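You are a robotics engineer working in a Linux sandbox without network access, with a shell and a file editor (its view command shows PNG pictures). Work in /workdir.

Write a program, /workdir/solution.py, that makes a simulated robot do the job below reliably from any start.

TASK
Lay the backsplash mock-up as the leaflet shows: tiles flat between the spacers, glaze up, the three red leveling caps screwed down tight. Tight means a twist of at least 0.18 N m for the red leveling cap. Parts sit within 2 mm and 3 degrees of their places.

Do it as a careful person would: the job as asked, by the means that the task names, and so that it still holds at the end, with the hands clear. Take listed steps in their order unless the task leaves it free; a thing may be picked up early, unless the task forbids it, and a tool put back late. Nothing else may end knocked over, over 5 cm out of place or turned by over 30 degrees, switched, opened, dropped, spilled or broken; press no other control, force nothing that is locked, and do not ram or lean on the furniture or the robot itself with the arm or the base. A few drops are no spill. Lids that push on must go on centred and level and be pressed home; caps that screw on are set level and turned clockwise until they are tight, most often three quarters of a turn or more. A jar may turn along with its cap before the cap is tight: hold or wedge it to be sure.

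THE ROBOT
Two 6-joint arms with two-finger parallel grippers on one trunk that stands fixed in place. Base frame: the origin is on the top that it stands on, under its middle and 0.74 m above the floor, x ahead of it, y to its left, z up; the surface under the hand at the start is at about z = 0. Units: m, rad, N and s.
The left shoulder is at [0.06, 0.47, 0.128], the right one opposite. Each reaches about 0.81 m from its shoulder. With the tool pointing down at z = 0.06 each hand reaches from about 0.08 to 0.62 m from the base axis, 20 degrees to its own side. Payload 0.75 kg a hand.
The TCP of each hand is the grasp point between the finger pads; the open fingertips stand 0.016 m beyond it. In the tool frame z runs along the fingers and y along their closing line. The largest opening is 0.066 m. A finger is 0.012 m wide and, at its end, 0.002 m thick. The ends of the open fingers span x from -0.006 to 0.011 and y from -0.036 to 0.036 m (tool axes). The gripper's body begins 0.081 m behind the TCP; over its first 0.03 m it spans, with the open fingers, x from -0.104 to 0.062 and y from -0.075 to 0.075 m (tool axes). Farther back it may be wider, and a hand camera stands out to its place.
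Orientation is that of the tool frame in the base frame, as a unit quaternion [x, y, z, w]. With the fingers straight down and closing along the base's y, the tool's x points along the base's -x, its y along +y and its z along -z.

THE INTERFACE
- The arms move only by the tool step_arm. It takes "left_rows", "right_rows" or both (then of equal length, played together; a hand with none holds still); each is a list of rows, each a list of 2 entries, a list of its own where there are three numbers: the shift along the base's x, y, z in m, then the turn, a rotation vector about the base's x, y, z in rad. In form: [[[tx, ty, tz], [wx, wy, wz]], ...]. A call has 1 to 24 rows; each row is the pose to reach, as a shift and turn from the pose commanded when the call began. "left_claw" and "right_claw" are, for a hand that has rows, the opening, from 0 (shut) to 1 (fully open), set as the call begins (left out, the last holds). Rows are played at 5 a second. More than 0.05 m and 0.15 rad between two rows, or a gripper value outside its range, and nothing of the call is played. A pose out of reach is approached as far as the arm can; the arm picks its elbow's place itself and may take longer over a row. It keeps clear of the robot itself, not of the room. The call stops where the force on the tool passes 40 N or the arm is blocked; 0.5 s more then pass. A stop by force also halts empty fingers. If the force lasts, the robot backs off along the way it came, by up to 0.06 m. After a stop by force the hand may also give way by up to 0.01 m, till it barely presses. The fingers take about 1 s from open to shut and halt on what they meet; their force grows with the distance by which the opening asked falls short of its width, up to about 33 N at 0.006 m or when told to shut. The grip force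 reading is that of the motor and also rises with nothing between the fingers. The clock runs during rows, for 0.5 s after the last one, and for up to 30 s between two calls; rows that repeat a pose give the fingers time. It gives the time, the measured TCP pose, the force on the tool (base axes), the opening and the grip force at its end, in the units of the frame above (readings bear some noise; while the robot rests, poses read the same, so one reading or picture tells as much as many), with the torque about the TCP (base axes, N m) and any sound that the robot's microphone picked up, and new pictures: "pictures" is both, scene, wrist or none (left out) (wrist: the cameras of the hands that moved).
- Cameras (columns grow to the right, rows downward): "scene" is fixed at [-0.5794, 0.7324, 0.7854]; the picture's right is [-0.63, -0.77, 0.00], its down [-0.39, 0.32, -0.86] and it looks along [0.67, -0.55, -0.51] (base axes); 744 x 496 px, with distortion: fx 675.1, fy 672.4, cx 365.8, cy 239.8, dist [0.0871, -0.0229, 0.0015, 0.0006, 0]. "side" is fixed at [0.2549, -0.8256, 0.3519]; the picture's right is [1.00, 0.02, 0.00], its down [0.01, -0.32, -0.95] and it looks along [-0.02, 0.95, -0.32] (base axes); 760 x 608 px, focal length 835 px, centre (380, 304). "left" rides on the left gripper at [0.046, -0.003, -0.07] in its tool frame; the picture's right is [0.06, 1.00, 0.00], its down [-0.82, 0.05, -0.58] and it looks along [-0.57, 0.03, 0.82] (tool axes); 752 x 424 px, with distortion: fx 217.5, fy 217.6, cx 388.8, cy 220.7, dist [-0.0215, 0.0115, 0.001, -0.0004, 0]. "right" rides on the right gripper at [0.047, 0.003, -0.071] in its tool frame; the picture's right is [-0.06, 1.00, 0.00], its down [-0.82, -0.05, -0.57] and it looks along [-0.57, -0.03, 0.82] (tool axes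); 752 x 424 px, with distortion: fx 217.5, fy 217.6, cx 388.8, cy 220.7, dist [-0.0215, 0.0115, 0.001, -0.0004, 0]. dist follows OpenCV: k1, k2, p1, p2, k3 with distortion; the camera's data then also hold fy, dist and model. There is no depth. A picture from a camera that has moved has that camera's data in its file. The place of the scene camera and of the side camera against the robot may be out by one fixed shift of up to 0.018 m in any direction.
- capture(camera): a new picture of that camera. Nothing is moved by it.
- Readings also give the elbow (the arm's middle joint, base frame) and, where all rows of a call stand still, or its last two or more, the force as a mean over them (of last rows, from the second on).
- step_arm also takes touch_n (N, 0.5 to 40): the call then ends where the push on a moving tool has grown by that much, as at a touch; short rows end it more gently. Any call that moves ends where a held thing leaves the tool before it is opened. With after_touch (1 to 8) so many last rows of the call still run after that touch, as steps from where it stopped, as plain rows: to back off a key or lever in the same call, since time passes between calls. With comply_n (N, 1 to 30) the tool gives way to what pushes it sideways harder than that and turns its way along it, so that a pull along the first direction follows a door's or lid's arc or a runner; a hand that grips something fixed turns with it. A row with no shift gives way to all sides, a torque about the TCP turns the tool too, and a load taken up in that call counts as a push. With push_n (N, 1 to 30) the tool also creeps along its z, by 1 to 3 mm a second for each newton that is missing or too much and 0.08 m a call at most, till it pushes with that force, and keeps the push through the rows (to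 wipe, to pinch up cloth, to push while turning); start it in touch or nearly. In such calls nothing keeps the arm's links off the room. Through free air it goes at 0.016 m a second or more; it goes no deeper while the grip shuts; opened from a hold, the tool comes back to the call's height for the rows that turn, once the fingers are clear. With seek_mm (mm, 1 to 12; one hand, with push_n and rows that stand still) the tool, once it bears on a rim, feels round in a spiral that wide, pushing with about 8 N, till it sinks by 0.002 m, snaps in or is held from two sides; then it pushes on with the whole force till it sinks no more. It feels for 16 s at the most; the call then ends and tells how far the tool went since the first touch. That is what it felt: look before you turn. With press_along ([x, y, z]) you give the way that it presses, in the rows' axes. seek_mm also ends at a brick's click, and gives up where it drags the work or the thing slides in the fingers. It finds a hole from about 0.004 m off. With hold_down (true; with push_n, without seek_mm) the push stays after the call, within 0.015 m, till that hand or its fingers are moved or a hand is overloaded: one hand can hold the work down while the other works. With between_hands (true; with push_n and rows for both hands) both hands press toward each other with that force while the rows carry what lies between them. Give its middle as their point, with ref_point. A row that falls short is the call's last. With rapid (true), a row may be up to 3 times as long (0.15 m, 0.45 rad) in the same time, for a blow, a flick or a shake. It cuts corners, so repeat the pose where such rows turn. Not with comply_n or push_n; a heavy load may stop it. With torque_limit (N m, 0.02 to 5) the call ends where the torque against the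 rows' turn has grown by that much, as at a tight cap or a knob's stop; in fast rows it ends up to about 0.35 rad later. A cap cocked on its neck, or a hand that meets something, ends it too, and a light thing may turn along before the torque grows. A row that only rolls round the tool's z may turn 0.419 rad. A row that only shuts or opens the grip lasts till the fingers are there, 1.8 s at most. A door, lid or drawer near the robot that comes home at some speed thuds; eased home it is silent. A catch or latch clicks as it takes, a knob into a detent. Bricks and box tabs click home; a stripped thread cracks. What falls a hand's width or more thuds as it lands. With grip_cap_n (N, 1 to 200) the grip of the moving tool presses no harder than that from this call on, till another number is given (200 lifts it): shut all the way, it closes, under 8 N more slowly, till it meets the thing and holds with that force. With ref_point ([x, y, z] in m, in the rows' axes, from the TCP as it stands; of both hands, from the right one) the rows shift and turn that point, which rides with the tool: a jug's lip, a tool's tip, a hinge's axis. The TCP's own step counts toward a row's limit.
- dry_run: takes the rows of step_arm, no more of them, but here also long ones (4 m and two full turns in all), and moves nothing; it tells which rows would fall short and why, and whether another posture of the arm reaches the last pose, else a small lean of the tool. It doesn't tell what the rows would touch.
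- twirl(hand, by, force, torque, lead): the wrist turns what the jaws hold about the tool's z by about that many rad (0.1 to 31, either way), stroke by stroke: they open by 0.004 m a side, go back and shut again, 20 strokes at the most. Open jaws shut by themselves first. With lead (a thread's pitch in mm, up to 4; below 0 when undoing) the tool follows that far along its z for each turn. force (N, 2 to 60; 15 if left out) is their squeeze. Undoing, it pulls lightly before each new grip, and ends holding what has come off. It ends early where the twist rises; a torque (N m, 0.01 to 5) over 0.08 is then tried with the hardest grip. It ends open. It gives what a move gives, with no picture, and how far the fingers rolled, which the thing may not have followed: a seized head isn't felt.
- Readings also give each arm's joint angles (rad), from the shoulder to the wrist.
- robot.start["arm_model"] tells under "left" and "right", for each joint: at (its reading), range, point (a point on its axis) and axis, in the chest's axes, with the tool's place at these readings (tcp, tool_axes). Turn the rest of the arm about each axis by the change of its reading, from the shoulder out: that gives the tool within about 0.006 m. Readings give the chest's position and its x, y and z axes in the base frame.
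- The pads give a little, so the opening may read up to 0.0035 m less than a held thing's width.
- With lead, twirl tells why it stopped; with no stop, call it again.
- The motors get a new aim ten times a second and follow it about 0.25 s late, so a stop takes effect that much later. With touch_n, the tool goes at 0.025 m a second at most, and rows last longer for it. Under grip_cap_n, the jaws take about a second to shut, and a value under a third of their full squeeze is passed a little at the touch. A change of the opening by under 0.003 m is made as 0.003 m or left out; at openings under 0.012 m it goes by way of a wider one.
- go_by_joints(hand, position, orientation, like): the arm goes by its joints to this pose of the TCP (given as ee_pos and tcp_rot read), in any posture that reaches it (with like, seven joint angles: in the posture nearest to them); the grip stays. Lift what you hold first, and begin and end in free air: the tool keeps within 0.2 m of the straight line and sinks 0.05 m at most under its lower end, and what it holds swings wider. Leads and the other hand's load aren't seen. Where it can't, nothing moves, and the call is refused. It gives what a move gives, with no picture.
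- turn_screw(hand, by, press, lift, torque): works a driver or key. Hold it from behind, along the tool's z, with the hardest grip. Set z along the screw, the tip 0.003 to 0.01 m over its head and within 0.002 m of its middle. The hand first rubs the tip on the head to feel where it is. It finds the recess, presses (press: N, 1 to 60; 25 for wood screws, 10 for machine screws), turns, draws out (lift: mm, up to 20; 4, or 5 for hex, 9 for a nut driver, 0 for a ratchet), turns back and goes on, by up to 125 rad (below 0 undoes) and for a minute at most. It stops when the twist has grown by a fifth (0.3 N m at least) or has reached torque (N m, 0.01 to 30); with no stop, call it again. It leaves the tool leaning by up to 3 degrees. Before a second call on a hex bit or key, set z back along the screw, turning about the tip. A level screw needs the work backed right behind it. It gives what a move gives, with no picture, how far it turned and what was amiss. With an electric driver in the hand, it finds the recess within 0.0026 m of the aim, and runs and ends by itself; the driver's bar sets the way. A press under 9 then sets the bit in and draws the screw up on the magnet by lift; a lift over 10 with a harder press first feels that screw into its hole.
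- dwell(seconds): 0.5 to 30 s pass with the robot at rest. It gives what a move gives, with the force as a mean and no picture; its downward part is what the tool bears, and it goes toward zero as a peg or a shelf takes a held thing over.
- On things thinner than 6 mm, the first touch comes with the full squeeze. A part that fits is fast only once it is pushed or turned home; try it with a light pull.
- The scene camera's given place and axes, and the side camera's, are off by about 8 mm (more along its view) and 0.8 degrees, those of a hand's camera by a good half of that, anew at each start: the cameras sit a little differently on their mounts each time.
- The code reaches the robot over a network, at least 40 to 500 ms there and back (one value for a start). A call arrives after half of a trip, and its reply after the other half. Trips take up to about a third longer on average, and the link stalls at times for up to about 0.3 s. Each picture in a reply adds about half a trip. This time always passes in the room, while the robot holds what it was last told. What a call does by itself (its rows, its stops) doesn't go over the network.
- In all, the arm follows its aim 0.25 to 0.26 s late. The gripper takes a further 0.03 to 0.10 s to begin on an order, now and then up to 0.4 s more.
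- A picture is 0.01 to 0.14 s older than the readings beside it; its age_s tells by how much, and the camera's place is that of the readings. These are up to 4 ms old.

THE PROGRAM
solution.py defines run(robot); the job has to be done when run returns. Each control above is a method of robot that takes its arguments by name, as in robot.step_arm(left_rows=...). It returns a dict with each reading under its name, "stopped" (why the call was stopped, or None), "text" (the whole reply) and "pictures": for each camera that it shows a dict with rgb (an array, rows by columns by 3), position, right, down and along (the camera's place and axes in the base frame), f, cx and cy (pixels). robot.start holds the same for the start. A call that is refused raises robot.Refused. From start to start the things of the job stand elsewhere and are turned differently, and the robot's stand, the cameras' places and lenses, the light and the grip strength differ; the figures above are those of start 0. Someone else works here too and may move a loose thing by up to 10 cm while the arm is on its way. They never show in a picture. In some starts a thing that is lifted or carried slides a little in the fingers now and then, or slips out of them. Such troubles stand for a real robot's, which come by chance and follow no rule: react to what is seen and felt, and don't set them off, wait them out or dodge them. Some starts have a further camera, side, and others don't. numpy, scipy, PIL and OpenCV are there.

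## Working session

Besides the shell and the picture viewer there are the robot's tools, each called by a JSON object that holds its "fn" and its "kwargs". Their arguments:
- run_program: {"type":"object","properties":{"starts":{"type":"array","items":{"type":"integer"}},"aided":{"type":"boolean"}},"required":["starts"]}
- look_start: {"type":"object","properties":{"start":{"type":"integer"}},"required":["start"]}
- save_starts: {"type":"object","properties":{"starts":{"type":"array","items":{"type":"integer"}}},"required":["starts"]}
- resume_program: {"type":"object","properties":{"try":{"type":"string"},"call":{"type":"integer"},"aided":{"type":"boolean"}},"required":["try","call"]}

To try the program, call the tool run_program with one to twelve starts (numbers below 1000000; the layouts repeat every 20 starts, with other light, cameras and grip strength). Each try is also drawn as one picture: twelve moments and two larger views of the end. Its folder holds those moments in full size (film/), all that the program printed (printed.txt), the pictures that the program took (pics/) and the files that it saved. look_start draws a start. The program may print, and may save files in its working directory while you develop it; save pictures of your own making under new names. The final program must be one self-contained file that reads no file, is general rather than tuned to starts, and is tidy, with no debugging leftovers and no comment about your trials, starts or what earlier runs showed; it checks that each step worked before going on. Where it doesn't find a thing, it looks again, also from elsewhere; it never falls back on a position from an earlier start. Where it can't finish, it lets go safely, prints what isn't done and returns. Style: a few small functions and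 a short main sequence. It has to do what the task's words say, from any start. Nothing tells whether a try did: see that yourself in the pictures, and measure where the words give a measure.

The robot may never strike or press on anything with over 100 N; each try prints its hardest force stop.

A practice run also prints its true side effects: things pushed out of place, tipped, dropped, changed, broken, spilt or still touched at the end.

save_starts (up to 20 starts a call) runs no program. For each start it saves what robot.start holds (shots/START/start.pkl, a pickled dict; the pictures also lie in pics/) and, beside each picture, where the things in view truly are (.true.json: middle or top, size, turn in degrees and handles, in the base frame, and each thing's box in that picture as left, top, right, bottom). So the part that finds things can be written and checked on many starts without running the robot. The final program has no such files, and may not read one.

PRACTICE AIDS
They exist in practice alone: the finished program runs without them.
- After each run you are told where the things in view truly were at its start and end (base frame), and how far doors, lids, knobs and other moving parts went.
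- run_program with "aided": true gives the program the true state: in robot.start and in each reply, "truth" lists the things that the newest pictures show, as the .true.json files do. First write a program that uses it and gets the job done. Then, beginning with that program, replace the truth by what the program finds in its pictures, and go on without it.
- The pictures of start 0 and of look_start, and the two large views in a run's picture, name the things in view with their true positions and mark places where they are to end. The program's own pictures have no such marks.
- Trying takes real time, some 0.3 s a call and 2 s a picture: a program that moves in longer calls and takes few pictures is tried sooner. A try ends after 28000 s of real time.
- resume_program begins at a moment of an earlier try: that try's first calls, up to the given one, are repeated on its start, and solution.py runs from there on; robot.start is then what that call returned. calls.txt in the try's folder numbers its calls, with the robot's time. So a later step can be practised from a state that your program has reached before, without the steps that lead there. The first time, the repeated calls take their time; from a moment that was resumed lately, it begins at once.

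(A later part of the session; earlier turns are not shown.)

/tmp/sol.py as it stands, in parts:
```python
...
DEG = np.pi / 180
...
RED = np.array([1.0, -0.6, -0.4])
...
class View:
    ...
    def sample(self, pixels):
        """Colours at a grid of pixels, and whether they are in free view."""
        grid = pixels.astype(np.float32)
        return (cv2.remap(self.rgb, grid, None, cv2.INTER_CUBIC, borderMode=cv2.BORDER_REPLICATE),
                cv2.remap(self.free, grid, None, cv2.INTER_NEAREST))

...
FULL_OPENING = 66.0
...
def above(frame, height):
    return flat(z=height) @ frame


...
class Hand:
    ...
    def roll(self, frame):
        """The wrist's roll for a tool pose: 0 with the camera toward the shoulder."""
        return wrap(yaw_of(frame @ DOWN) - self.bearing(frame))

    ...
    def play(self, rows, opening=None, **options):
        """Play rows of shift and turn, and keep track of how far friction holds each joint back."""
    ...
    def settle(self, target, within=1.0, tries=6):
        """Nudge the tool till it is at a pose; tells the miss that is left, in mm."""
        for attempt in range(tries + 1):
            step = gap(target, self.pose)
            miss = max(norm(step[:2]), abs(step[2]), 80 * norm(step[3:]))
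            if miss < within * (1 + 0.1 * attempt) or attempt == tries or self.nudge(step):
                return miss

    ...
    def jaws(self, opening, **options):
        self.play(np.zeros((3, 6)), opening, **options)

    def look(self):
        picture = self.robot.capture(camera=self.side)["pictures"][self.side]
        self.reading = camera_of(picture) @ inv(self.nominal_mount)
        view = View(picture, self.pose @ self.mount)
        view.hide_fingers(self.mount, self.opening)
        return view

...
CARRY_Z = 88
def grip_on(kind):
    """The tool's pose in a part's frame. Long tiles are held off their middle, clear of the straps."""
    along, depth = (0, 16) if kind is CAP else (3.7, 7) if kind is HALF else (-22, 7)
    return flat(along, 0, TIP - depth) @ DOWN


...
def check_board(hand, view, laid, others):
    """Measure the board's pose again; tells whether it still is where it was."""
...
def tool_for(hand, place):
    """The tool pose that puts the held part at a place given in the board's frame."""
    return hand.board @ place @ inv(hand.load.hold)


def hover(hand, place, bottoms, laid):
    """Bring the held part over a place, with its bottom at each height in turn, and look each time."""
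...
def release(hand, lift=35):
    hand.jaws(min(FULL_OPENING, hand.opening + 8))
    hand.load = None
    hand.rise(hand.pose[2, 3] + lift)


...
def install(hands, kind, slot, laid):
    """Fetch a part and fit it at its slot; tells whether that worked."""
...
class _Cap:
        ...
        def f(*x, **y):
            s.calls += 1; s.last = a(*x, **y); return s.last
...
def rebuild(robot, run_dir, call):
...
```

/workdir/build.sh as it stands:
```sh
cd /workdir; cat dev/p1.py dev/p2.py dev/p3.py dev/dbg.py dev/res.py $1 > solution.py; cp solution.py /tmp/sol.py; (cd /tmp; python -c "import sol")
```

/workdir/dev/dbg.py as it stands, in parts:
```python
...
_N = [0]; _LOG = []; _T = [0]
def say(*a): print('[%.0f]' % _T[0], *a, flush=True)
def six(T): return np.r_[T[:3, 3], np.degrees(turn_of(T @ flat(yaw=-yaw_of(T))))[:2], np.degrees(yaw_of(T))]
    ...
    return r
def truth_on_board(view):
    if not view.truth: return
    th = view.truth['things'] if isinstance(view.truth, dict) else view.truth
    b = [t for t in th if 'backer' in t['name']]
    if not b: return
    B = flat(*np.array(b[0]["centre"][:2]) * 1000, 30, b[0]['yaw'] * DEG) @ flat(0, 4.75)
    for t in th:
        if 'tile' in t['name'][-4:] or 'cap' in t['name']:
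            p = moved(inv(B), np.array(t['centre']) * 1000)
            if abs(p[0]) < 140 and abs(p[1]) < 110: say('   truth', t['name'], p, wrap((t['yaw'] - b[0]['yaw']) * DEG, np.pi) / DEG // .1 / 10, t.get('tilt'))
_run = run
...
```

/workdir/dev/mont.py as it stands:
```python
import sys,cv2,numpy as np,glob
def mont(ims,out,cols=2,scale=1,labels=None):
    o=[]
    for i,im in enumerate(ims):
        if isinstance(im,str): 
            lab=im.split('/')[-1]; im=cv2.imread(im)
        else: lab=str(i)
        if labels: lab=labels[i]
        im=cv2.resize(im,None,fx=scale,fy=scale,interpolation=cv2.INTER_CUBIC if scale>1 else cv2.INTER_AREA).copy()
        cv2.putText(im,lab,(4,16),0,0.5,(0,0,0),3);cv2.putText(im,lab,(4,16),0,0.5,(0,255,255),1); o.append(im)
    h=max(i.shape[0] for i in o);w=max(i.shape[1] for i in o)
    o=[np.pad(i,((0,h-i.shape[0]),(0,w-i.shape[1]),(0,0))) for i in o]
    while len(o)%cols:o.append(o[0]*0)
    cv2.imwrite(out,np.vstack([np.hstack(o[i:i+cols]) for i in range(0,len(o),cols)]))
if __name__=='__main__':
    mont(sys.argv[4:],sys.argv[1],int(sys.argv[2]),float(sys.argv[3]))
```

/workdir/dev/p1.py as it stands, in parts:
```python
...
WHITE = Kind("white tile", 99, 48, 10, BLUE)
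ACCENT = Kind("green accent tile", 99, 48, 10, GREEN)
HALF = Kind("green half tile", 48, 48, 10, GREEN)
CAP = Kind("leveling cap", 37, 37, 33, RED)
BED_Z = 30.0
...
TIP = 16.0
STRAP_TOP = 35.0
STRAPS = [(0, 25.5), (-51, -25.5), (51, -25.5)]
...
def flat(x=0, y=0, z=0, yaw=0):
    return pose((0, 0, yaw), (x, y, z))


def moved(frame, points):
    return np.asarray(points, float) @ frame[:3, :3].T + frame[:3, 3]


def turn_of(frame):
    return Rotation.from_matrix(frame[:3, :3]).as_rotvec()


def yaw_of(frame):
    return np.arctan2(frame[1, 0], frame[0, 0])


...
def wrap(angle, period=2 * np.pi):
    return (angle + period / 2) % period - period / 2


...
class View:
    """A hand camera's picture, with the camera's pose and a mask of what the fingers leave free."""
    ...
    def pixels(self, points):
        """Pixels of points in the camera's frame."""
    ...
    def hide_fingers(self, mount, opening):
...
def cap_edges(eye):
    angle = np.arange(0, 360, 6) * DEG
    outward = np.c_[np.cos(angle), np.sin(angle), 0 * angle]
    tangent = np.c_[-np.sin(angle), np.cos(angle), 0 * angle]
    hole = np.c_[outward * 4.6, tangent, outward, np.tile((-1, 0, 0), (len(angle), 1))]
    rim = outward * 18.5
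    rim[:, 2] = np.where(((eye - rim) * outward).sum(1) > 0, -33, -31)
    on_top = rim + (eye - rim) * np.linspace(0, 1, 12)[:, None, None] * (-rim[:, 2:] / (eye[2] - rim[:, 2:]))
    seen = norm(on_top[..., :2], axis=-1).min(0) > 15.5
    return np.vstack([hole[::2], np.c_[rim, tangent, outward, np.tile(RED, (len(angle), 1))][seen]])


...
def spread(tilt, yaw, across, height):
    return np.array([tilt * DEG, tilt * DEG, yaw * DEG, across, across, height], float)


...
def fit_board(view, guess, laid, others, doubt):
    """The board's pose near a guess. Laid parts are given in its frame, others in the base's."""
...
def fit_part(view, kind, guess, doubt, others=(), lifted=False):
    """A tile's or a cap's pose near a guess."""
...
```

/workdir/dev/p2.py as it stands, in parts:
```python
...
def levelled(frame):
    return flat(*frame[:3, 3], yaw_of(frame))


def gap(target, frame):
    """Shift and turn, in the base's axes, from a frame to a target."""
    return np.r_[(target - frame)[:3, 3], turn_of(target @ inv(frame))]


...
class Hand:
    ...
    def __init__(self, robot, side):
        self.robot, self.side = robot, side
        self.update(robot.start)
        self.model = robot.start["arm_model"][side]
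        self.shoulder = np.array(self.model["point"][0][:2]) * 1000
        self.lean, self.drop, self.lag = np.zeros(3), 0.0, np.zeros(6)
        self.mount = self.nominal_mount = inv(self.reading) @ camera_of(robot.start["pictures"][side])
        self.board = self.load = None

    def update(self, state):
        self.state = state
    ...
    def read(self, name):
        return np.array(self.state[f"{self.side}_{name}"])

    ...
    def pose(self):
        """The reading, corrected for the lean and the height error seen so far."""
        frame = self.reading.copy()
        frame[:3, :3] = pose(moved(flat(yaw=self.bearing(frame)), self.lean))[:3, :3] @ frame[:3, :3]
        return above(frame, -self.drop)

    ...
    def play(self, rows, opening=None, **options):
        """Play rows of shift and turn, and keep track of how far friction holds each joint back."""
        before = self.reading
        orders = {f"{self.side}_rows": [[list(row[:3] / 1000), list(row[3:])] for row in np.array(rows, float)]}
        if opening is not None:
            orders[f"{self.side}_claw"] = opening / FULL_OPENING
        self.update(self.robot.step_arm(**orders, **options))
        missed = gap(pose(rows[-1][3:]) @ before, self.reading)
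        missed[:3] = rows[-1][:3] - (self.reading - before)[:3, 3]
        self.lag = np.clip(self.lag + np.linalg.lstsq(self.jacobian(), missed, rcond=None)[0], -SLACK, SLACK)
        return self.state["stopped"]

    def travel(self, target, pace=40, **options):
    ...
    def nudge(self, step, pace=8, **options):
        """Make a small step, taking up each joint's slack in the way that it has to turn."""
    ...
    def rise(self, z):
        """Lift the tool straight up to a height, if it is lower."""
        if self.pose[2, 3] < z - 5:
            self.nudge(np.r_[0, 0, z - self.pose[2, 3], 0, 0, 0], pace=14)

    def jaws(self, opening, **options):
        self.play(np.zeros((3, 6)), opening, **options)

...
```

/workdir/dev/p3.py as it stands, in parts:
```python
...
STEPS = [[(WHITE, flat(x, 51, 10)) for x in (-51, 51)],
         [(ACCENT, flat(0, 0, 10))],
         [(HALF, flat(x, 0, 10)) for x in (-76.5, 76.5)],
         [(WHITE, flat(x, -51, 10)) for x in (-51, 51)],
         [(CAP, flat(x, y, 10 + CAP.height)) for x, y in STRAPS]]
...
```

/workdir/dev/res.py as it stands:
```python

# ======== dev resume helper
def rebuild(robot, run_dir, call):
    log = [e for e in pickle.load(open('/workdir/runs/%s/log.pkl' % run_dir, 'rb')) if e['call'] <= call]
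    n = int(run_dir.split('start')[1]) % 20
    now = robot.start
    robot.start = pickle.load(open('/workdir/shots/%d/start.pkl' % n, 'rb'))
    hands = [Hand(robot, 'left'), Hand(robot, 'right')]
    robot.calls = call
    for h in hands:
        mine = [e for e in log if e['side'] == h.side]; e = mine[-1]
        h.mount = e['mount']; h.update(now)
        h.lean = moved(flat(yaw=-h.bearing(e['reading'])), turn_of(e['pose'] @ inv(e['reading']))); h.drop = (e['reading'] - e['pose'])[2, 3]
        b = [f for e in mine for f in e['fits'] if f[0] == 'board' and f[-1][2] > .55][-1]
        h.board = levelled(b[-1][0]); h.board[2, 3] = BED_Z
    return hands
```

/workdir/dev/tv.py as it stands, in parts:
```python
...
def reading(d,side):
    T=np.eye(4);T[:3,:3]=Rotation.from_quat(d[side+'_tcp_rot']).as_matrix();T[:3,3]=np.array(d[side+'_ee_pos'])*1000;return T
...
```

View /workdir/pics/a.png

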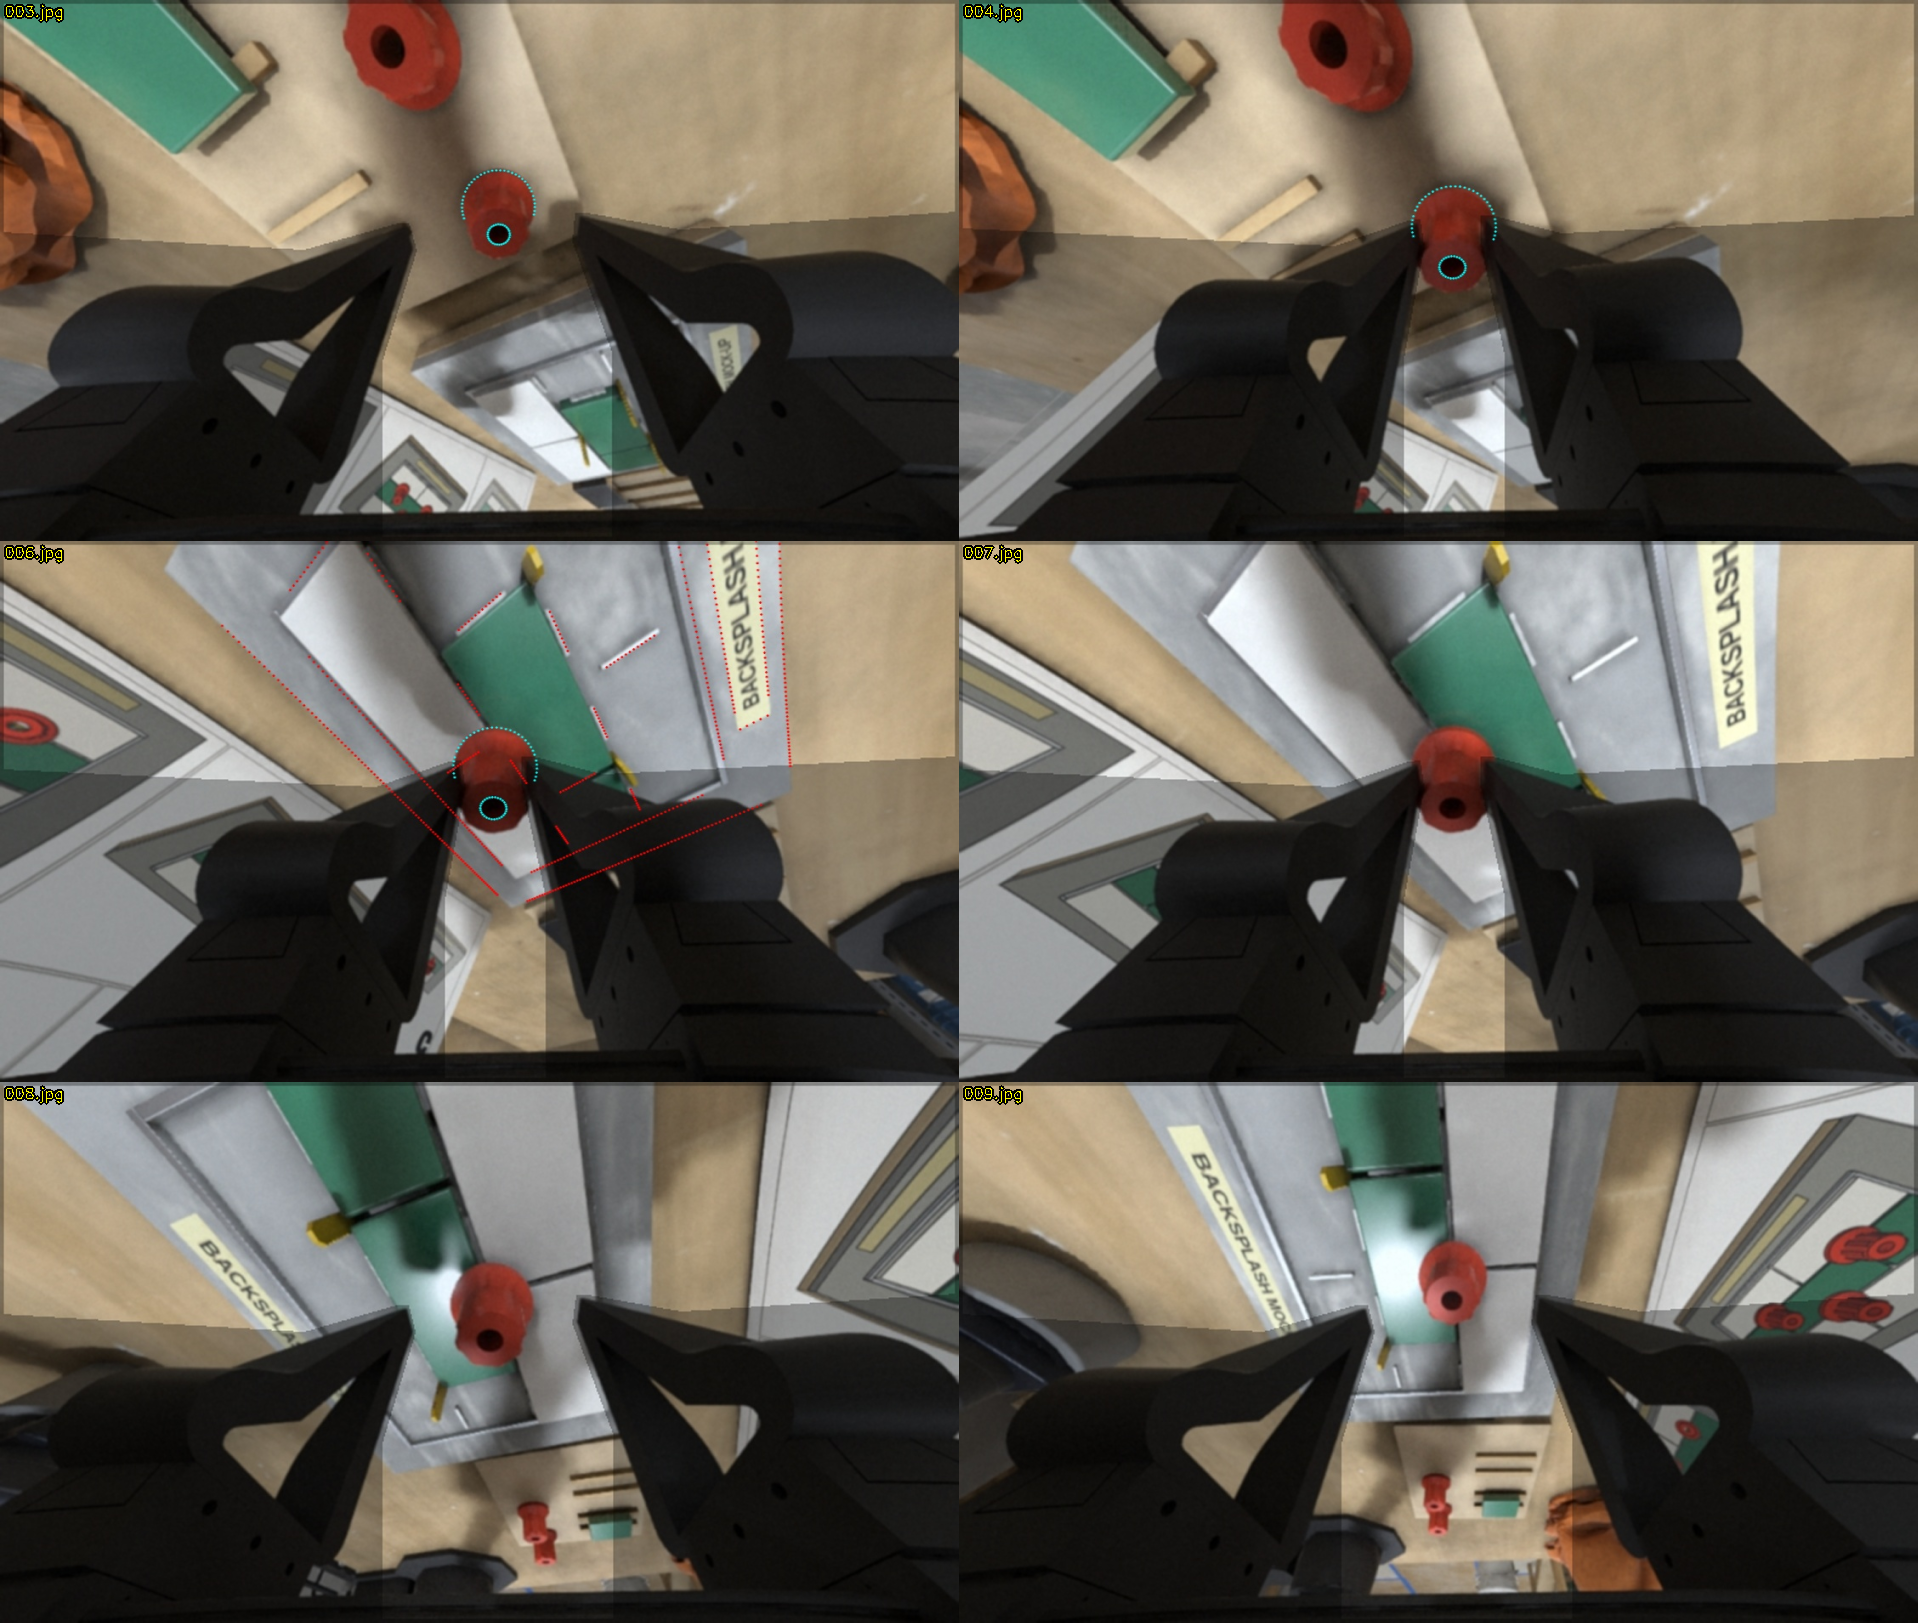

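View /workdir/pics/b.png

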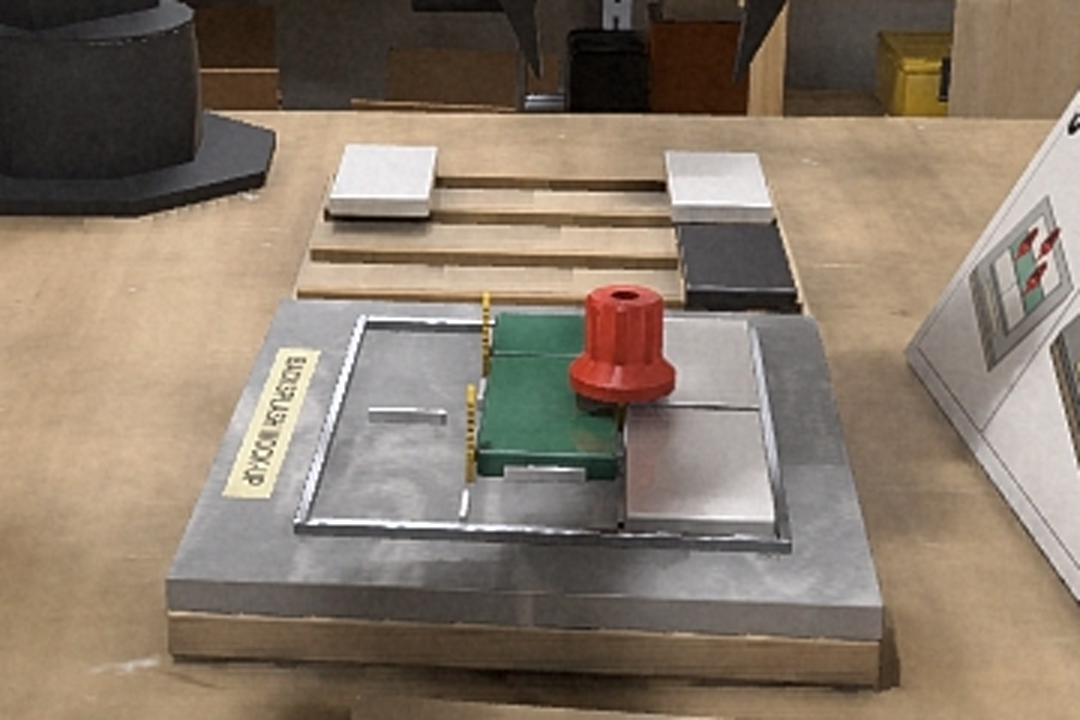

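```bash
cd /workdir; cat > dev/lg.py <<'EOF'
import sys,pickle,importlib.util,cv2,numpy as np
src=open('/workdir/dev/p1.py').read()+open('/workdir/dev/p2.py').read()+open('/workdir/dev/p3.py').read()
exec(compile(src,'sol','exec'))
sys.path.insert(0,'/workdir/dev')
from mont import mont
np.set_printoptions(suppress=True, linewidth=200, precision=1, floatmode='fixed')
def say(*a): pass
def six(T): return np.r_[T[:3, 3], np.degrees(turn_of(T @ flat(yaw=-yaw_of(T))))[:2], np.degrees(yaw_of(T))]
KINDS={k.name:k for k in (WHITE,ACCENT,HALF,CAP)}
def load(run): return {e['n']:e for e in pickle.load(open('/workdir/runs/%s/log.pkl'%run,'rb'))}
def view_of(e):
    p=dict(e['pic']);p['rgb']=cv2.imdecode(p['rgb'],1);v=View(p,e['pose']@e['mount']);v.hide_fingers(e['mount'],e['opening']);v.raw=p['rgb'];return v
def zoom(v,centre,items=(),half=45,sc=7):
    c=v.pixels(moved(inv(v.camera),centre)).round().astype(int)
    im=cv2.copyMakeBorder(v.raw[:,:,::-1],200,200,200,200,0)[c[1]-half+200:c[1]+half+200,c[0]-half+200:c[0]+half+200]
    im=cv2.resize(im,None,fx=sc,fy=sc,interpolation=cv2.INTER_CUBIC)
    for pts,col in items:
        for u in v.pixels(moved(inv(v.camera),pts)):
            cv2.circle(im,tuple(np.round(((u-c+half+.5)*sc-.5)*16).astype(int)),20,col,-1,cv2.LINE_AA,4)
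    return im
def circle(T,r,z,n=40):
    a=np.arange(n)*2*np.pi/n;return moved(T,np.c_[r*np.cos(a),r*np.sin(a),z+0*a])
def things(e):
    t=e['truth'];return t['things'] if isinstance(t,dict) else t
EOF
cat > /tmp/t.py <<'EOF'
exec(open('/workdir/dev/lg.py').read())
L=load('010_start0');laid=STEPS[0]+STEPS[1]+STEPS[2][:1]
B=[f for f in L[6]['fits'] if f[0]=='board'][0][-1][0];ims=[]
for n in (7,8,9):
    v=view_of(L[n]);r=fit_board(v,levelled(B),laid,[(CAP,B@flat(0,25.5,50.5))],spread(1.5,1.5,4,4));print(six(r.frame),r.share)
    T=r.frame@flat(0,25.5,50.5+2*(n==7));f=fit_part(v,CAP,T,spread(1,1,2,4));print(six(inv(T)@f.frame),f.share)
    ims.append(zoom(v,moved(T,(0,0,-16)),[(circle(T,4.6,0),(255,255,0)),(circle(T,18.5,-33),(0,255,0)),(circle(T,13,0),(255,0,0))]))
    print([t for t in things(L[n]) if 'cap' in t['name']][0])
for n in (7,8,9): ims.append(zoom(view_of(L[n]),moved(T,(0,0,-16))))
mont(ims,'/workdir/pics/a.png',3)
EOF
python /tmp/t.py
```

```text
[292.7  15.4  30.0   0.0  -0.0 -93.6] 0.7623454500467349
[ 0.6 -0.9  6.3 -0.5 -1.2  0.0] 0.9818181818181818
{'name': 'red leveling cap', 'centre': [0.321, 0.006, 0.066], 'size': [0.037, 0.037, 0.033], 'yaw': -98.0, 'tilt': 5, 'foot_top_z': [0.048, 0.085]}
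[294.6  15.8  29.8  -0.1  -0.1 -93.8] 0.6630150402053749
[-2.0  0.7  4.5 -0.3 -1.3  0.0] 0.9545454545454546
{'name': 'red leveling cap', 'centre': [0.321, 0.005, 0.064], 'size': [0.037, 0.037, 0.033], 'yaw': 75.0, 'tilt': 0, 'foot_top_z': [0.048, 0.081]}
[294.8  15.9  29.6  -0.0   0.0 -94.2] 0.7909177015724702
[-1.9  0.0  4.9  0.2 -1.0 -0.0] 1.0
{'name': 'red leveling cap', 'centre': [0.321, 0.005, 0.064], 'size': [0.037, 0.037, 0.033], 'yaw': 73.0, 'tilt': 0, 'foot_top_z': [0.048, 0.081]}
```

View /workdir/pics/a.png

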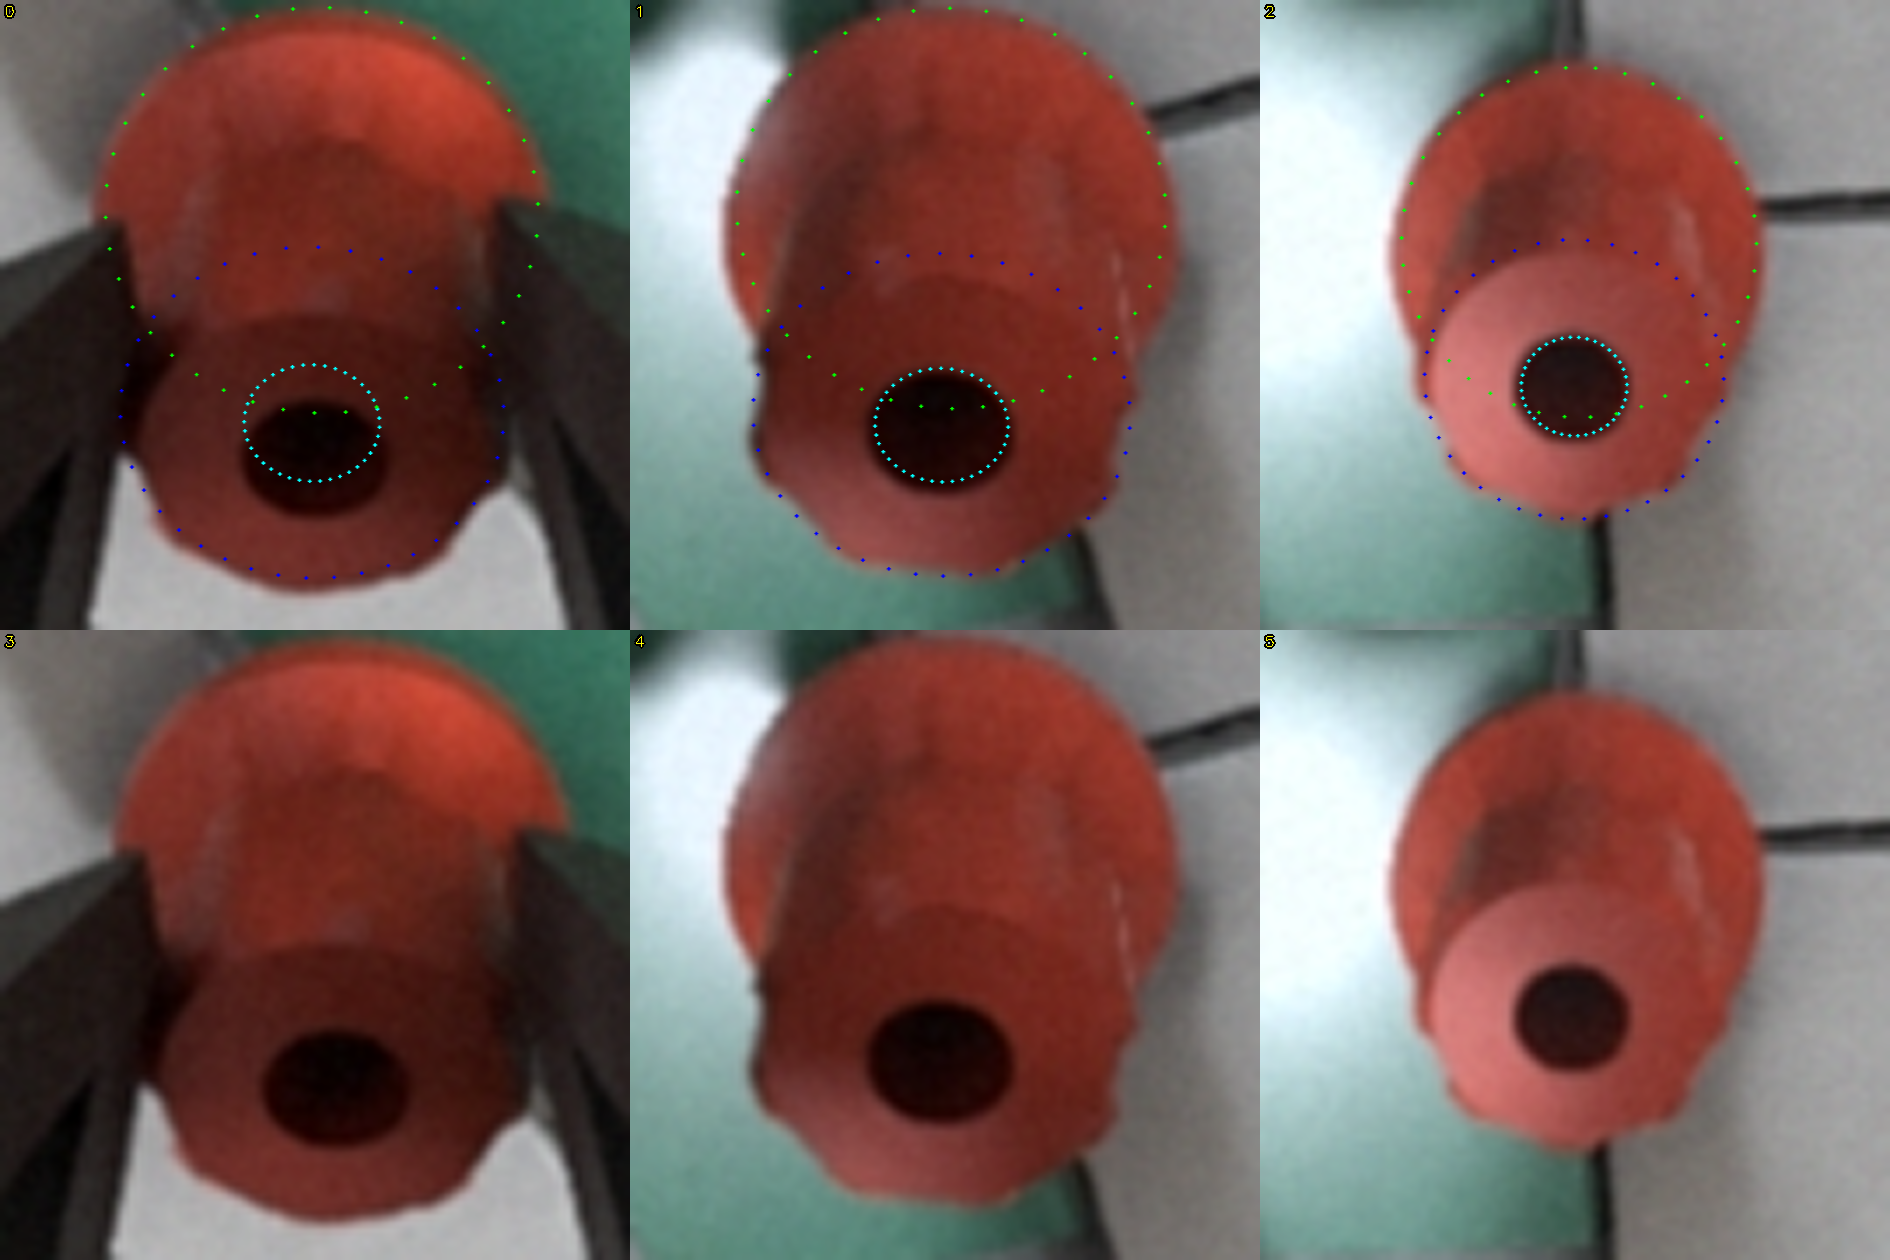

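```bash
cd /workdir; cat > /tmp/t.py <<'EOF'
exec(open('/workdir/dev/lg.py').read())
L=load('010_start0');laid=STEPS[0]+STEPS[1]+STEPS[2][:1]
B=[f for f in L[6]['fits'] if f[0]=='board'][0][-1][0]
np.set_printoptions(precision=2)
for n in (8,9):
    v=view_of(L[n]);r=fit_board(v,levelled(B),laid,[(CAP,B@flat(0,25.5,50.5))],spread(1.5,1.5,4,4))
    T=r.frame@flat(0,25.5,51);eye=moved(inv(T),v.camera[:3,3]);print('eye',eye,np.degrees(np.arctan2(eye[1],eye[0])))
    for name,R,z,col in (('hole',4.9,0,(-1,0,0)),('rim',18.5,-33,RED),('rimlin',18.5,-33,None)):
        out=[]
        for a in np.arange(-120,121,15)*DEG+np.arctan2(eye[1],eye[0]) if name!='hole' else np.arange(0,360,30)*DEG:
            o=np.array([np.cos(a),np.sin(a),0]);rs=np.arange(-2.5,2.5,.05)+R
            c,_=v.sample(v.pixels(moved(inv(v.camera)@T,o*rs[:,None]+(0,0,z)))[None])
            p=c[0]@col if col is not None else (c[0].clip(0)/255)**2.2@RED
            out.append(rs[np.argmin(np.gradient(p))])
        print(name,np.array(out))
print([t for t in things(L[1]) if 'cap' in t['name']])
EOF
python /tmp/t.py
```

```text
eye [-52.11  19.79  89.19] 159.20559120238028
hole [5.50 5.30 5.00 5.05 4.50 4.50 4.55 4.95 4.85 5.10 5.45 5.30]
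rim [20.80 20.60 19.80 19.20 18.75 18.40 18.75 18.85 19.05 18.95 18.85 18.75 18.70 18.80 19.55 20.40 20.85]
rimlin [20.80 20.60 19.80 19.20 18.75 19.00 19.45 18.85 19.05 18.80 18.85 19.55 19.35 19.40 20.15 20.45 20.90]
eye [-55.69   5.91 123.17] 173.9417335380025
hole [5.20 4.60 4.55 4.70 4.75 5.15 5.25 4.90 4.90 5.20 5.35 5.05]
rim [20.60 20.20 19.65 19.15 19.10 18.90 19.10 18.95 18.70 19.15 19.00 18.40 19.05 18.75 19.70 19.85 20.60]
rimlin [20.60 20.20 19.65 18.40 19.10 18.90 19.10 18.95 18.70 18.50 18.10 19.25 19.85 19.55 20.45 20.60 20.65]
[{'name': 'red leveling cap', 'centre': [0.269, -0.203, 0.026], 'size': [0.037, 0.037, 0.033], 'yaw': -96.0, 'tilt': 0, 'foot_top_z': [0.009, 0.042]}, {'name': 'red leveling cap', 'centre': [0.261, -0.274, 0.026], 'size': [0.037, 0.037, 0.033], 'yaw': -96.0, 'tilt': 0, 'foot_top_z': [0.009, 0.042]}, {'name': 'red leveling cap', 'centre': [0.253, -0.346, 0.026], 'size': [0.037, 0.037, 0.033], 'yaw': -96.0, 'tilt': 0, 'foot_top_z': [0.009, 0.042]}]
```

```bash
cd /workdir; python - <<'EOF'
s=open('dev/p1.py').read()
s=s.replace("outward * 4.6,","outward * 5,").replace("rim = outward * 18.5","rim = outward * 18.9").replace("> 0, -33, -31)","> 0, -33, -28)").replace("STRAP_TOP = 35.0","STRAP_TOP = 34.0")
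open('dev/p1.py','w').write(s)
s=open('dev/dbg.py').read()
s=s.replace("def say(*a): print('[%.0f]' % _T[0], *a, flush=True)","_F = open('say.txt', 'w')\ndef say(*a): print('[%.0f]' % _T[0], *a, flush=True, file=_F)")
s=s.replace("def truth_on_board(view):","def truth_on_board(view, only=''):").replace("if abs(p[0]) < 140 and abs(p[1]) < 110: say('   truth', t['name'], p, wrap((t['yaw'] - b[0]['yaw']) * DEG, np.pi) / DEG // .1 / 10, t.get('tilt'))","if abs(p[0]) < 140 and abs(p[1]) < 110 and only in t['name']: say('   truth', t['name'], p, wrap((t['yaw'] - b[0]['yaw']) * DEG) / DEG // .1 / 10, t.get('tilt'), t.get('foot_top_z'), 'board', b[0]['centre'], b[0]['yaw'])")
open('dev/dbg.py','w').write(s)
EOF
cat > dev/e7.py <<'EOF'
def screw_cap(hand, slot, laid):
    base = hand.board @ slot @ grip_on(CAP)
    place = slot @ flat(yaw=130 * DEG - hand.roll(base))
    hover(hand, place, (CARRY_Z - BED_Z, STRAP_TOP + 8), laid)
    def rep(tag):
        say(tag, 'c%d' % hand.robot.calls, six(inv(hand.board @ slot) @ hand.pose @ inv(grip_on(CAP))), 'roll %.0f' % (hand.roll(hand.pose) / DEG), hand.read('contact_force'), hand.read('moment') * 100, hand.opening, hand.read('joint angles')[6])
    hand.settle(tool_for(hand, above(place, STRAP_TOP + 3 - 10)), 0.9); rep('over')
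    hand.settle(tool_for(hand, above(place, 20 - 10)), 1.2, 3); rep('on')
    truth_on_board(hand.look(), 'cap')
    for stroke in range(4):
        for part in range(5):
            stop = hand.play([np.r_[0, 0, 0, hand.reading[:3, 2] * 0.15 * (i + 1)] for i in range(6)], torque_limit=0.25, push_n=2); rep('turned')
            if part % 2 == 0 or stop: truth_on_board(hand.look(), 'cap')
            if stop: break
        if stop: break
        hand.jaws(36); rep('opened')
        hand.play([np.r_[0, 0, 0, -hand.reading[:3, 2] * 0.375 * (i + 1)] for i in range(12)]); rep('back')
        v = hand.look(); truth_on_board(v, 'cap')
        hand.jaws(0); rep('shut')
    release(hand, 45)
    hand.jaws(FULL_OPENING); truth_on_board(hand.look(), 'cap')

def job(robot):
    hands = rebuild(robot, '009_start0', 235)
    laid = STEPS[0] + STEPS[1] + STEPS[2][:1]
    install(hands, CAP, STEPS[4][0][1], laid)
    robot.capture(camera='side')
_run = job
EOF
sh build.sh dev/e7.py
```

```text
(no output)
```

{"fn": "resume_program", "kwargs": {"try": "009_start0", "call": 235, "aided": true}}

```text
start 0: the program ran to its end; ended at 372 s after 58 calls; force stops 0; side effects: none; picture: runs/011_start0/film.png
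truly, at the start (base frame, m): tile backer board middle [0.29, 0.007, 0.032], turned -94.0 degrees; white field tile middle [0.226, 0.373, 0.021], turned -92.0 degrees; white field tile middle [0.222, 0.241, 0.021], turned -92.0 degrees; white field tile middle [0.303, 0.238, 0.021], turned -92.0 degrees; white field tile middle [0.39, 0.367, 0.021], turned -92.0 degrees; green accent tile middle [0.308, 0.37, 0.021], turned -92.0 degrees; green half tile middle [0.337, -0.251, 0.021], turned 140.0 degrees; green half tile middle [0.341, -0.326, 0.021], turned -96.0 degrees; red leveling cap middle [0.269, -0.203, 0.026], turned -96.0 degrees; red leveling cap middle [0.261, -0.274, 0.026], turned -96.0 degrees; red leveling cap middle [0.253, -0.346, 0.026], turned -96.0 degrees; black accent tile middle [0.385, 0.235, 0.021], turned -92.0 degrees; small tile carrier middle [0.306, -0.279, 0.008], turned -96.0 degrees; wide tile carrier middle [0.306, 0.304, 0.008], turned -92.0 degrees; tile leaflet middle [0.56, -0.038, 0.133], turned -86.0 degrees; orange crew t-shirt middle [0.507, -0.418, 0.044], its own corners (two of the hem, then the upper outer ends) [[0.413, -0.425, 0.003], [0.517, -0.399, 0.002], [0.426, -0.546, 0.012], [0.438, -0.358, 0.001]], the middle of its top edge [0.617, -0.449, 0.005], 12% lying open
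truly, at the end (base frame, m): tile backer board middle [0.295, 0.012, 0.032], turned -92.0 degrees; white field tile middle [0.226, 0.373, 0.021], turned -92.0 degrees; white field tile middle [0.353, 0.061, 0.035], turned -92.0 degrees; white field tile middle [0.349, -0.041, 0.035], turned -92.0 degrees; white field tile middle [0.39, 0.367, 0.021], turned -92.0 degrees; green accent tile middle [0.301, 0.011, 0.035], turned -92.0 degrees; green half tile middle [0.303, 0.087, 0.035], turned -2.0 degrees; green half tile middle [0.341, -0.326, 0.021], turned -96.0 degrees; red leveling cap middle [0.326, 0.011, 0.063], turned 65.0 degrees; red leveling cap middle [0.261, -0.274, 0.026], turned -96.0 degrees; red leveling cap middle [0.253, -0.346, 0.026], turned -96.0 degrees; wide tile carrier middle [0.306, 0.304, 0.008], turned -92.0 degrees; black accent tile middle [0.385, 0.235, 0.021], turned -92.0 degrees; tile leaflet middle [0.56, -0.038, 0.133], turned -86.0 degrees; small tile carrier middle [0.306, -0.279, 0.008], turned -96.0 degrees
```

```bash
cd /workdir; cat runs/011_start0/say.txt | cut -c1-220
```

```text
[304]  #1 c239 leveling cap [ 255.4 -342.9   40.3   -0.4   -0.1    0.0] d [ 1.4 -1.9 -6.7 -0.4 -0.1  0.0] h69 1.00
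[304]  #1 c239 leveling cap [ 263.6 -270.8   41.0   -0.2   -0.2    0.0] d [ 1.6  1.2 -6.0 -0.2 -0.2  0.0] h71 1.00
[304]  #1 c239 leveling cap [ 271.9 -198.5   39.8    0.5   -0.1   -0.0] d [ 1.9  2.5 -7.2  0.5 -0.1 -0.0] h68 0.99
[304]  #1 c239 green half tile [ 343.5 -323.4   24.1    0.3    0.2   83.5] d [ 0.9  0.1  0.1  0.2 -0.3 -1.5] h124 1.00
[304]  #1 c239 leveling cap [ 255.4 -342.9   40.3   -0.4   -0.1    0.0] d [ 1.4 -1.9 -6.7 -0.4 -0.1  0.0] h69 1.00
[304]  #1 c239 leveling cap [ 263.6 -270.8   41.0   -0.2   -0.2    0.0] d [ 1.6  1.2 -6.0 -0.2 -0.2  0.0] h71 1.00
[304] pick right leveling cap 0.1391276130091974
[308]  #2 c241 leveling cap [ 268.3 -196.4   41.2    0.3   -0.2   60.0] d [ 0.0  4.1  1.4 -0.2  0.2 -0.0] h66 1.00
[309]  #3 c243 leveling cap [ 267.7 -195.2   41.6    0.6   -0.4   60.0] d [ 0.8  1.1  0.4 -0.0 -0.4  0.0] h66 1.00
[313] miss 0.5745656696369368 [0.2 0.4 0.3]
[316]  #4 c250 leveling cap [ 267.0 -196.5   55.5    0.2   -0.0   60.0] d [ 0.6 -0.3  1.1  0.2  0.5  0.0] h54 1.00
[316] hold [ 1.0  0.3  1.4  0.4 -0.7 -0.3] 25.8
[326]  #5 c256 leveling cap [ 319.1   12.8  121.1    0.2   -0.2 -167.7] d [-0.1  0.1  0.2 -0.3  0.0 -0.0] h53 0.99
[326] hold [ 0.9  0.2  1.6  0.1 -0.8 -0.3] 25.8
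[326]  #5 c256 board [294.1  14.5  29.9  -0.1  -0.0 -94.1] d [ 0.6  2.3 -0.1  0.0 -0.1 -0.5] h423 0.77
[329]  #6 c259 leveling cap [ 320.6   11.2  105.5    0.1   -0.1 -168.5] d [-0.1 -0.0  0.2  0.0 -0.1 -0.0] h54 1.00
[329] hold [ 0.8  0.2  1.8  0.1 -0.6 -0.3] 25.8
[329]  #6 c259 board [293.9  14.5  29.7   0.0   0.0 -93.9] d [ 0.2 -0.2 -0.3 -0.0  0.0  0.2] h389 0.77
[335] over c265 [ -0.6   0.1  27.9  -0.2   0.0 -74.1] roll 130 [-1.6 -1.7  0.6] [ 1.0 -8.0 -4.0] 25.8 -2.257
[338] on c268 [ -0.9  -0.6   8.3  -0.9   0.4 -74.3] roll 130 [-3.3 -4.3  2.9] [33.0  2.0 -3.0] 25.8 -2.255
[338]    truth red leveling cap [-1.1 25.2 36.0] 130.9 0 [0.049, 0.082] board [0.29, 0.006, 0.032] -94.0
[341] turned c270 [  -0.4   -0.5    7.7   -1.0   -0.4 -124.9] roll 79 [-3.8 -4.6  0.5] [ 49.0 -26.0   5.0] 25.8 -1.372
[341]    truth red leveling cap [-1.2 26.2 35.0] 80.9 0 [0.049, 0.082] board [0.29, 0.006, 0.032] -94.0
[343] turned c272 [  -0.1   -1.1    7.2   -1.0   -0.7 -176.3] roll 28 [-3.9 -3.7  5.2] [ 22.0 -10.0   8.0] 25.8 -0.473
[345] turned c273 [ -0.1  -1.9   6.8  -1.0  -0.9 132.2] roll -24 [-3.8 -3.8  1.3] [26.0 11.0  1.0] 25.6 0.429
[345]    truth red leveling cap [-1.1 25.2 34.0] -21.0 0 [0.048, 0.081] board [0.29, 0.006, 0.032] -94.0
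[347] turned c275 [-1.5 -2.2  5.9 -1.1 -1.1 80.6] roll -75 [-4.6 -6.2  2.7] [55.0 -6.0  6.0] 25.8 1.328
[349] turned c276 [-2.0 -1.8  5.6 -1.2 -1.1 29.1] roll -127 [-3.5 -4.2  2.9] [ 33.0 -22.0   3.0] 25.8 2.227
[349]    truth red leveling cap [-1.2 26.2 33.0] -123.0 0 [0.047, 0.08] board [0.29, 0.006, 0.032] -94.0
[351] opened c278 [ 1.0  3.8  1.7 -1.1 -1.7 28.0] roll -127 [-1.0 -0.5  0.6] [18.0 -4.0  0.0] 35.7 2.238
[354] back c279 [  3.0  12.3   1.2  -0.7  -1.8 -76.6] roll 129 [5.3 6.4 1.3] [ -1.0   7.0 -15.0] 36.900000000000006 -2.232
[354]    truth red leveling cap [-0.1 25.3 34.0] -57.1 0 [0.047, 0.08] board [0.29, 0.006, 0.032] -94.0
[356] shut c281 [  1.3   8.5   1.1  -0.8  -1.8 -75.3] roll 130 [4.0 5.5 2.3] [ 13.0   5.0 -12.0] 20.7 -2.246
[359] turned c282 [  11.2    9.0    0.7   -1.4   -4.1 -124.3] roll 81 [ -3.9 -12.1   7.1] [ 36.0 -21.0  31.0] 19.900000000000002 -1.396
[359]    truth red leveling cap [-0.2 26.3 34.0] -103.0 0 [0.047, 0.08] board [0.288, 0.003, 0.032] -94.0
[361] turned c284 [  10.4    2.8    1.7   -0.5   -5.4 -176.2] roll 29 [ -9.3 -18.9   2.1] [39.0 33.0 16.0] 19.400000000000002 -0.469
[363] turned c285 [  3.8  -8.7   2.1   0.8  -6.6 132.6] roll -24 [-10.2 -14.6   3.3] [-6.0 20.0 -4.0] 17.5 0.456
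[363]    truth red leveling cap [-0.0 25.3 33.0] 158.9 0 [0.046, 0.079] board [0.295, 0.012, 0.032] -92.0
[366] STOP right stopped in row 6 (right hand): the held thing left the tool; the commanded pose is now the measured one
[366] turned c287 [ -9.3 -20.2  -0.1   2.2  -6.2  83.8] roll -74 [2.9 6.7 1.5] [-15.0   6.0   2.0] 0.0 1.347
[366]    truth red leveling cap [-0.1 26.3 33.0] 156.9 0 [0.046, 0.079] board [0.295, 0.012, 0.032] -92.0
[371]    truth red leveling cap [-0.1 26.3 33.0] 156.9 0 [0.046, 0.079] board [0.295, 0.012, 0.032] -92.0
[371] real 134 cpu 2
```

```bash
cd /workdir; python - <<'EOF'
s=open('dev/p2.py').read()
s=s.replace("""        self.board = self.load = None

    def update""","""        self.aim = self.reading[:3, :3]
        self.board = self.load = None

    def update""")
s=s.replace("""        return self.state["stopped"]
""","""        self.aim = pose(rows[-1][3:])[:3, :3] @ self.aim
        if self.state["stopped"] or self.aim[:, 2] @ self.reading[:3, 2] < np.cos(4 * DEG):
            self.aim = self.reading[:3, :3]
        return self.state["stopped"]
""")
s=s.replace("""    def jaws(self""","""    def spin(self, angle, pace, lead=0, **options):
        \"\"\"Roll the wrist alone, clockwise as seen from above, sinking by a thread's lead.\"\"\"
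        angles = np.linspace(0, angle, int(abs(angle) / pace) + 2)[1:]
        return self.play([np.r_[0, 0, -lead * part / (2 * np.pi), self.aim[:, 2] * part] for part in angles], **options)

    def jaws(self""")
open('dev/p2.py','w').write(s)
s=open('dev/res.py').read()
s=s.replace("h.update(now)\n","h.update(now); h.aim = h.reading[:3, :3]\n")
open('dev/res.py','w').write(s)
EOF
cat > dev/e7.py <<'EOF'
def screw_cap(hand, slot, laid):
    base = hand.board @ slot @ grip_on(CAP)
    place = slot @ flat(yaw=145 * DEG - hand.roll(base))
    hover(hand, place, (CARRY_Z - BED_Z, STRAP_TOP + 8), laid)
    def rep(tag):
        say(tag, 'c%d' % hand.robot.calls, six(inv(hand.board @ slot) @ hand.pose @ inv(grip_on(CAP))), 'roll %.0f' % (hand.roll(hand.pose) / DEG), hand.read('contact_force'), hand.read('moment') * 100, hand.opening, hand.read('joint angles')[6], 'aim', turn_of(pose(Rotation.from_matrix(hand.aim).as_rotvec()) @ inv(hand.reading)) / DEG)
    hand.settle(tool_for(hand, above(place, STRAP_TOP + 3 - 10)), 0.9); rep('over')
    hand.nudge(gap(tool_for(hand, above(place, 21 - 10)), hand.pose)); rep('on')
    for stroke in range(6):
        for part in range(2):
            stop = hand.spin(145 * DEG, 0.15, 3, torque_limit=0.25, **({'push_n': 3} if stroke == 0 else {})); rep('turned')
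            if stop: break
        truth_on_board(hand.look(), 'cap')
        if stop: break
        hand.jaws(60); rep('opened'); hand.load = None
        hand.spin(-290 * DEG, 0.4); rep('back')
        v = hand.look(); truth_on_board(v, 'cap')
        check_board(hand, v, laid, [(CAP, hand.board @ slot)])
        r = fit_part(v, CAP, hand.board @ above(slot, 4), spread(.5, 1, .7, 4)); e = inv(hand.board @ slot) @ r.frame; say('cap', six(e))
        hand.settle(hand.board @ above(place, e[2, 3]) @ grip_on(CAP)); rep('settled')
        hand.jaws(0); rep('shut')
    for i in range(3):
        hand.update(hand.robot.dwell(seconds=.5)); rep('dwell')
        hand.spin(.5, 0.04, torque_limit=0.3); rep('again'); truth_on_board(hand.look(), 'cap')
    hand.jaws(60); rep('opened'); hand.load = None
    hand.rise(100); truth_on_board(hand.look(), 'cap')

def job(robot):
    hands = rebuild(robot, '009_start0', 235)
    laid = STEPS[0] + STEPS[1] + STEPS[2][:1]
    install(hands, CAP, STEPS[4][0][1], laid)
    robot.capture(camera='side')
_run = job
EOF
sh build.sh dev/e7.py
```

```text
(no output)
```

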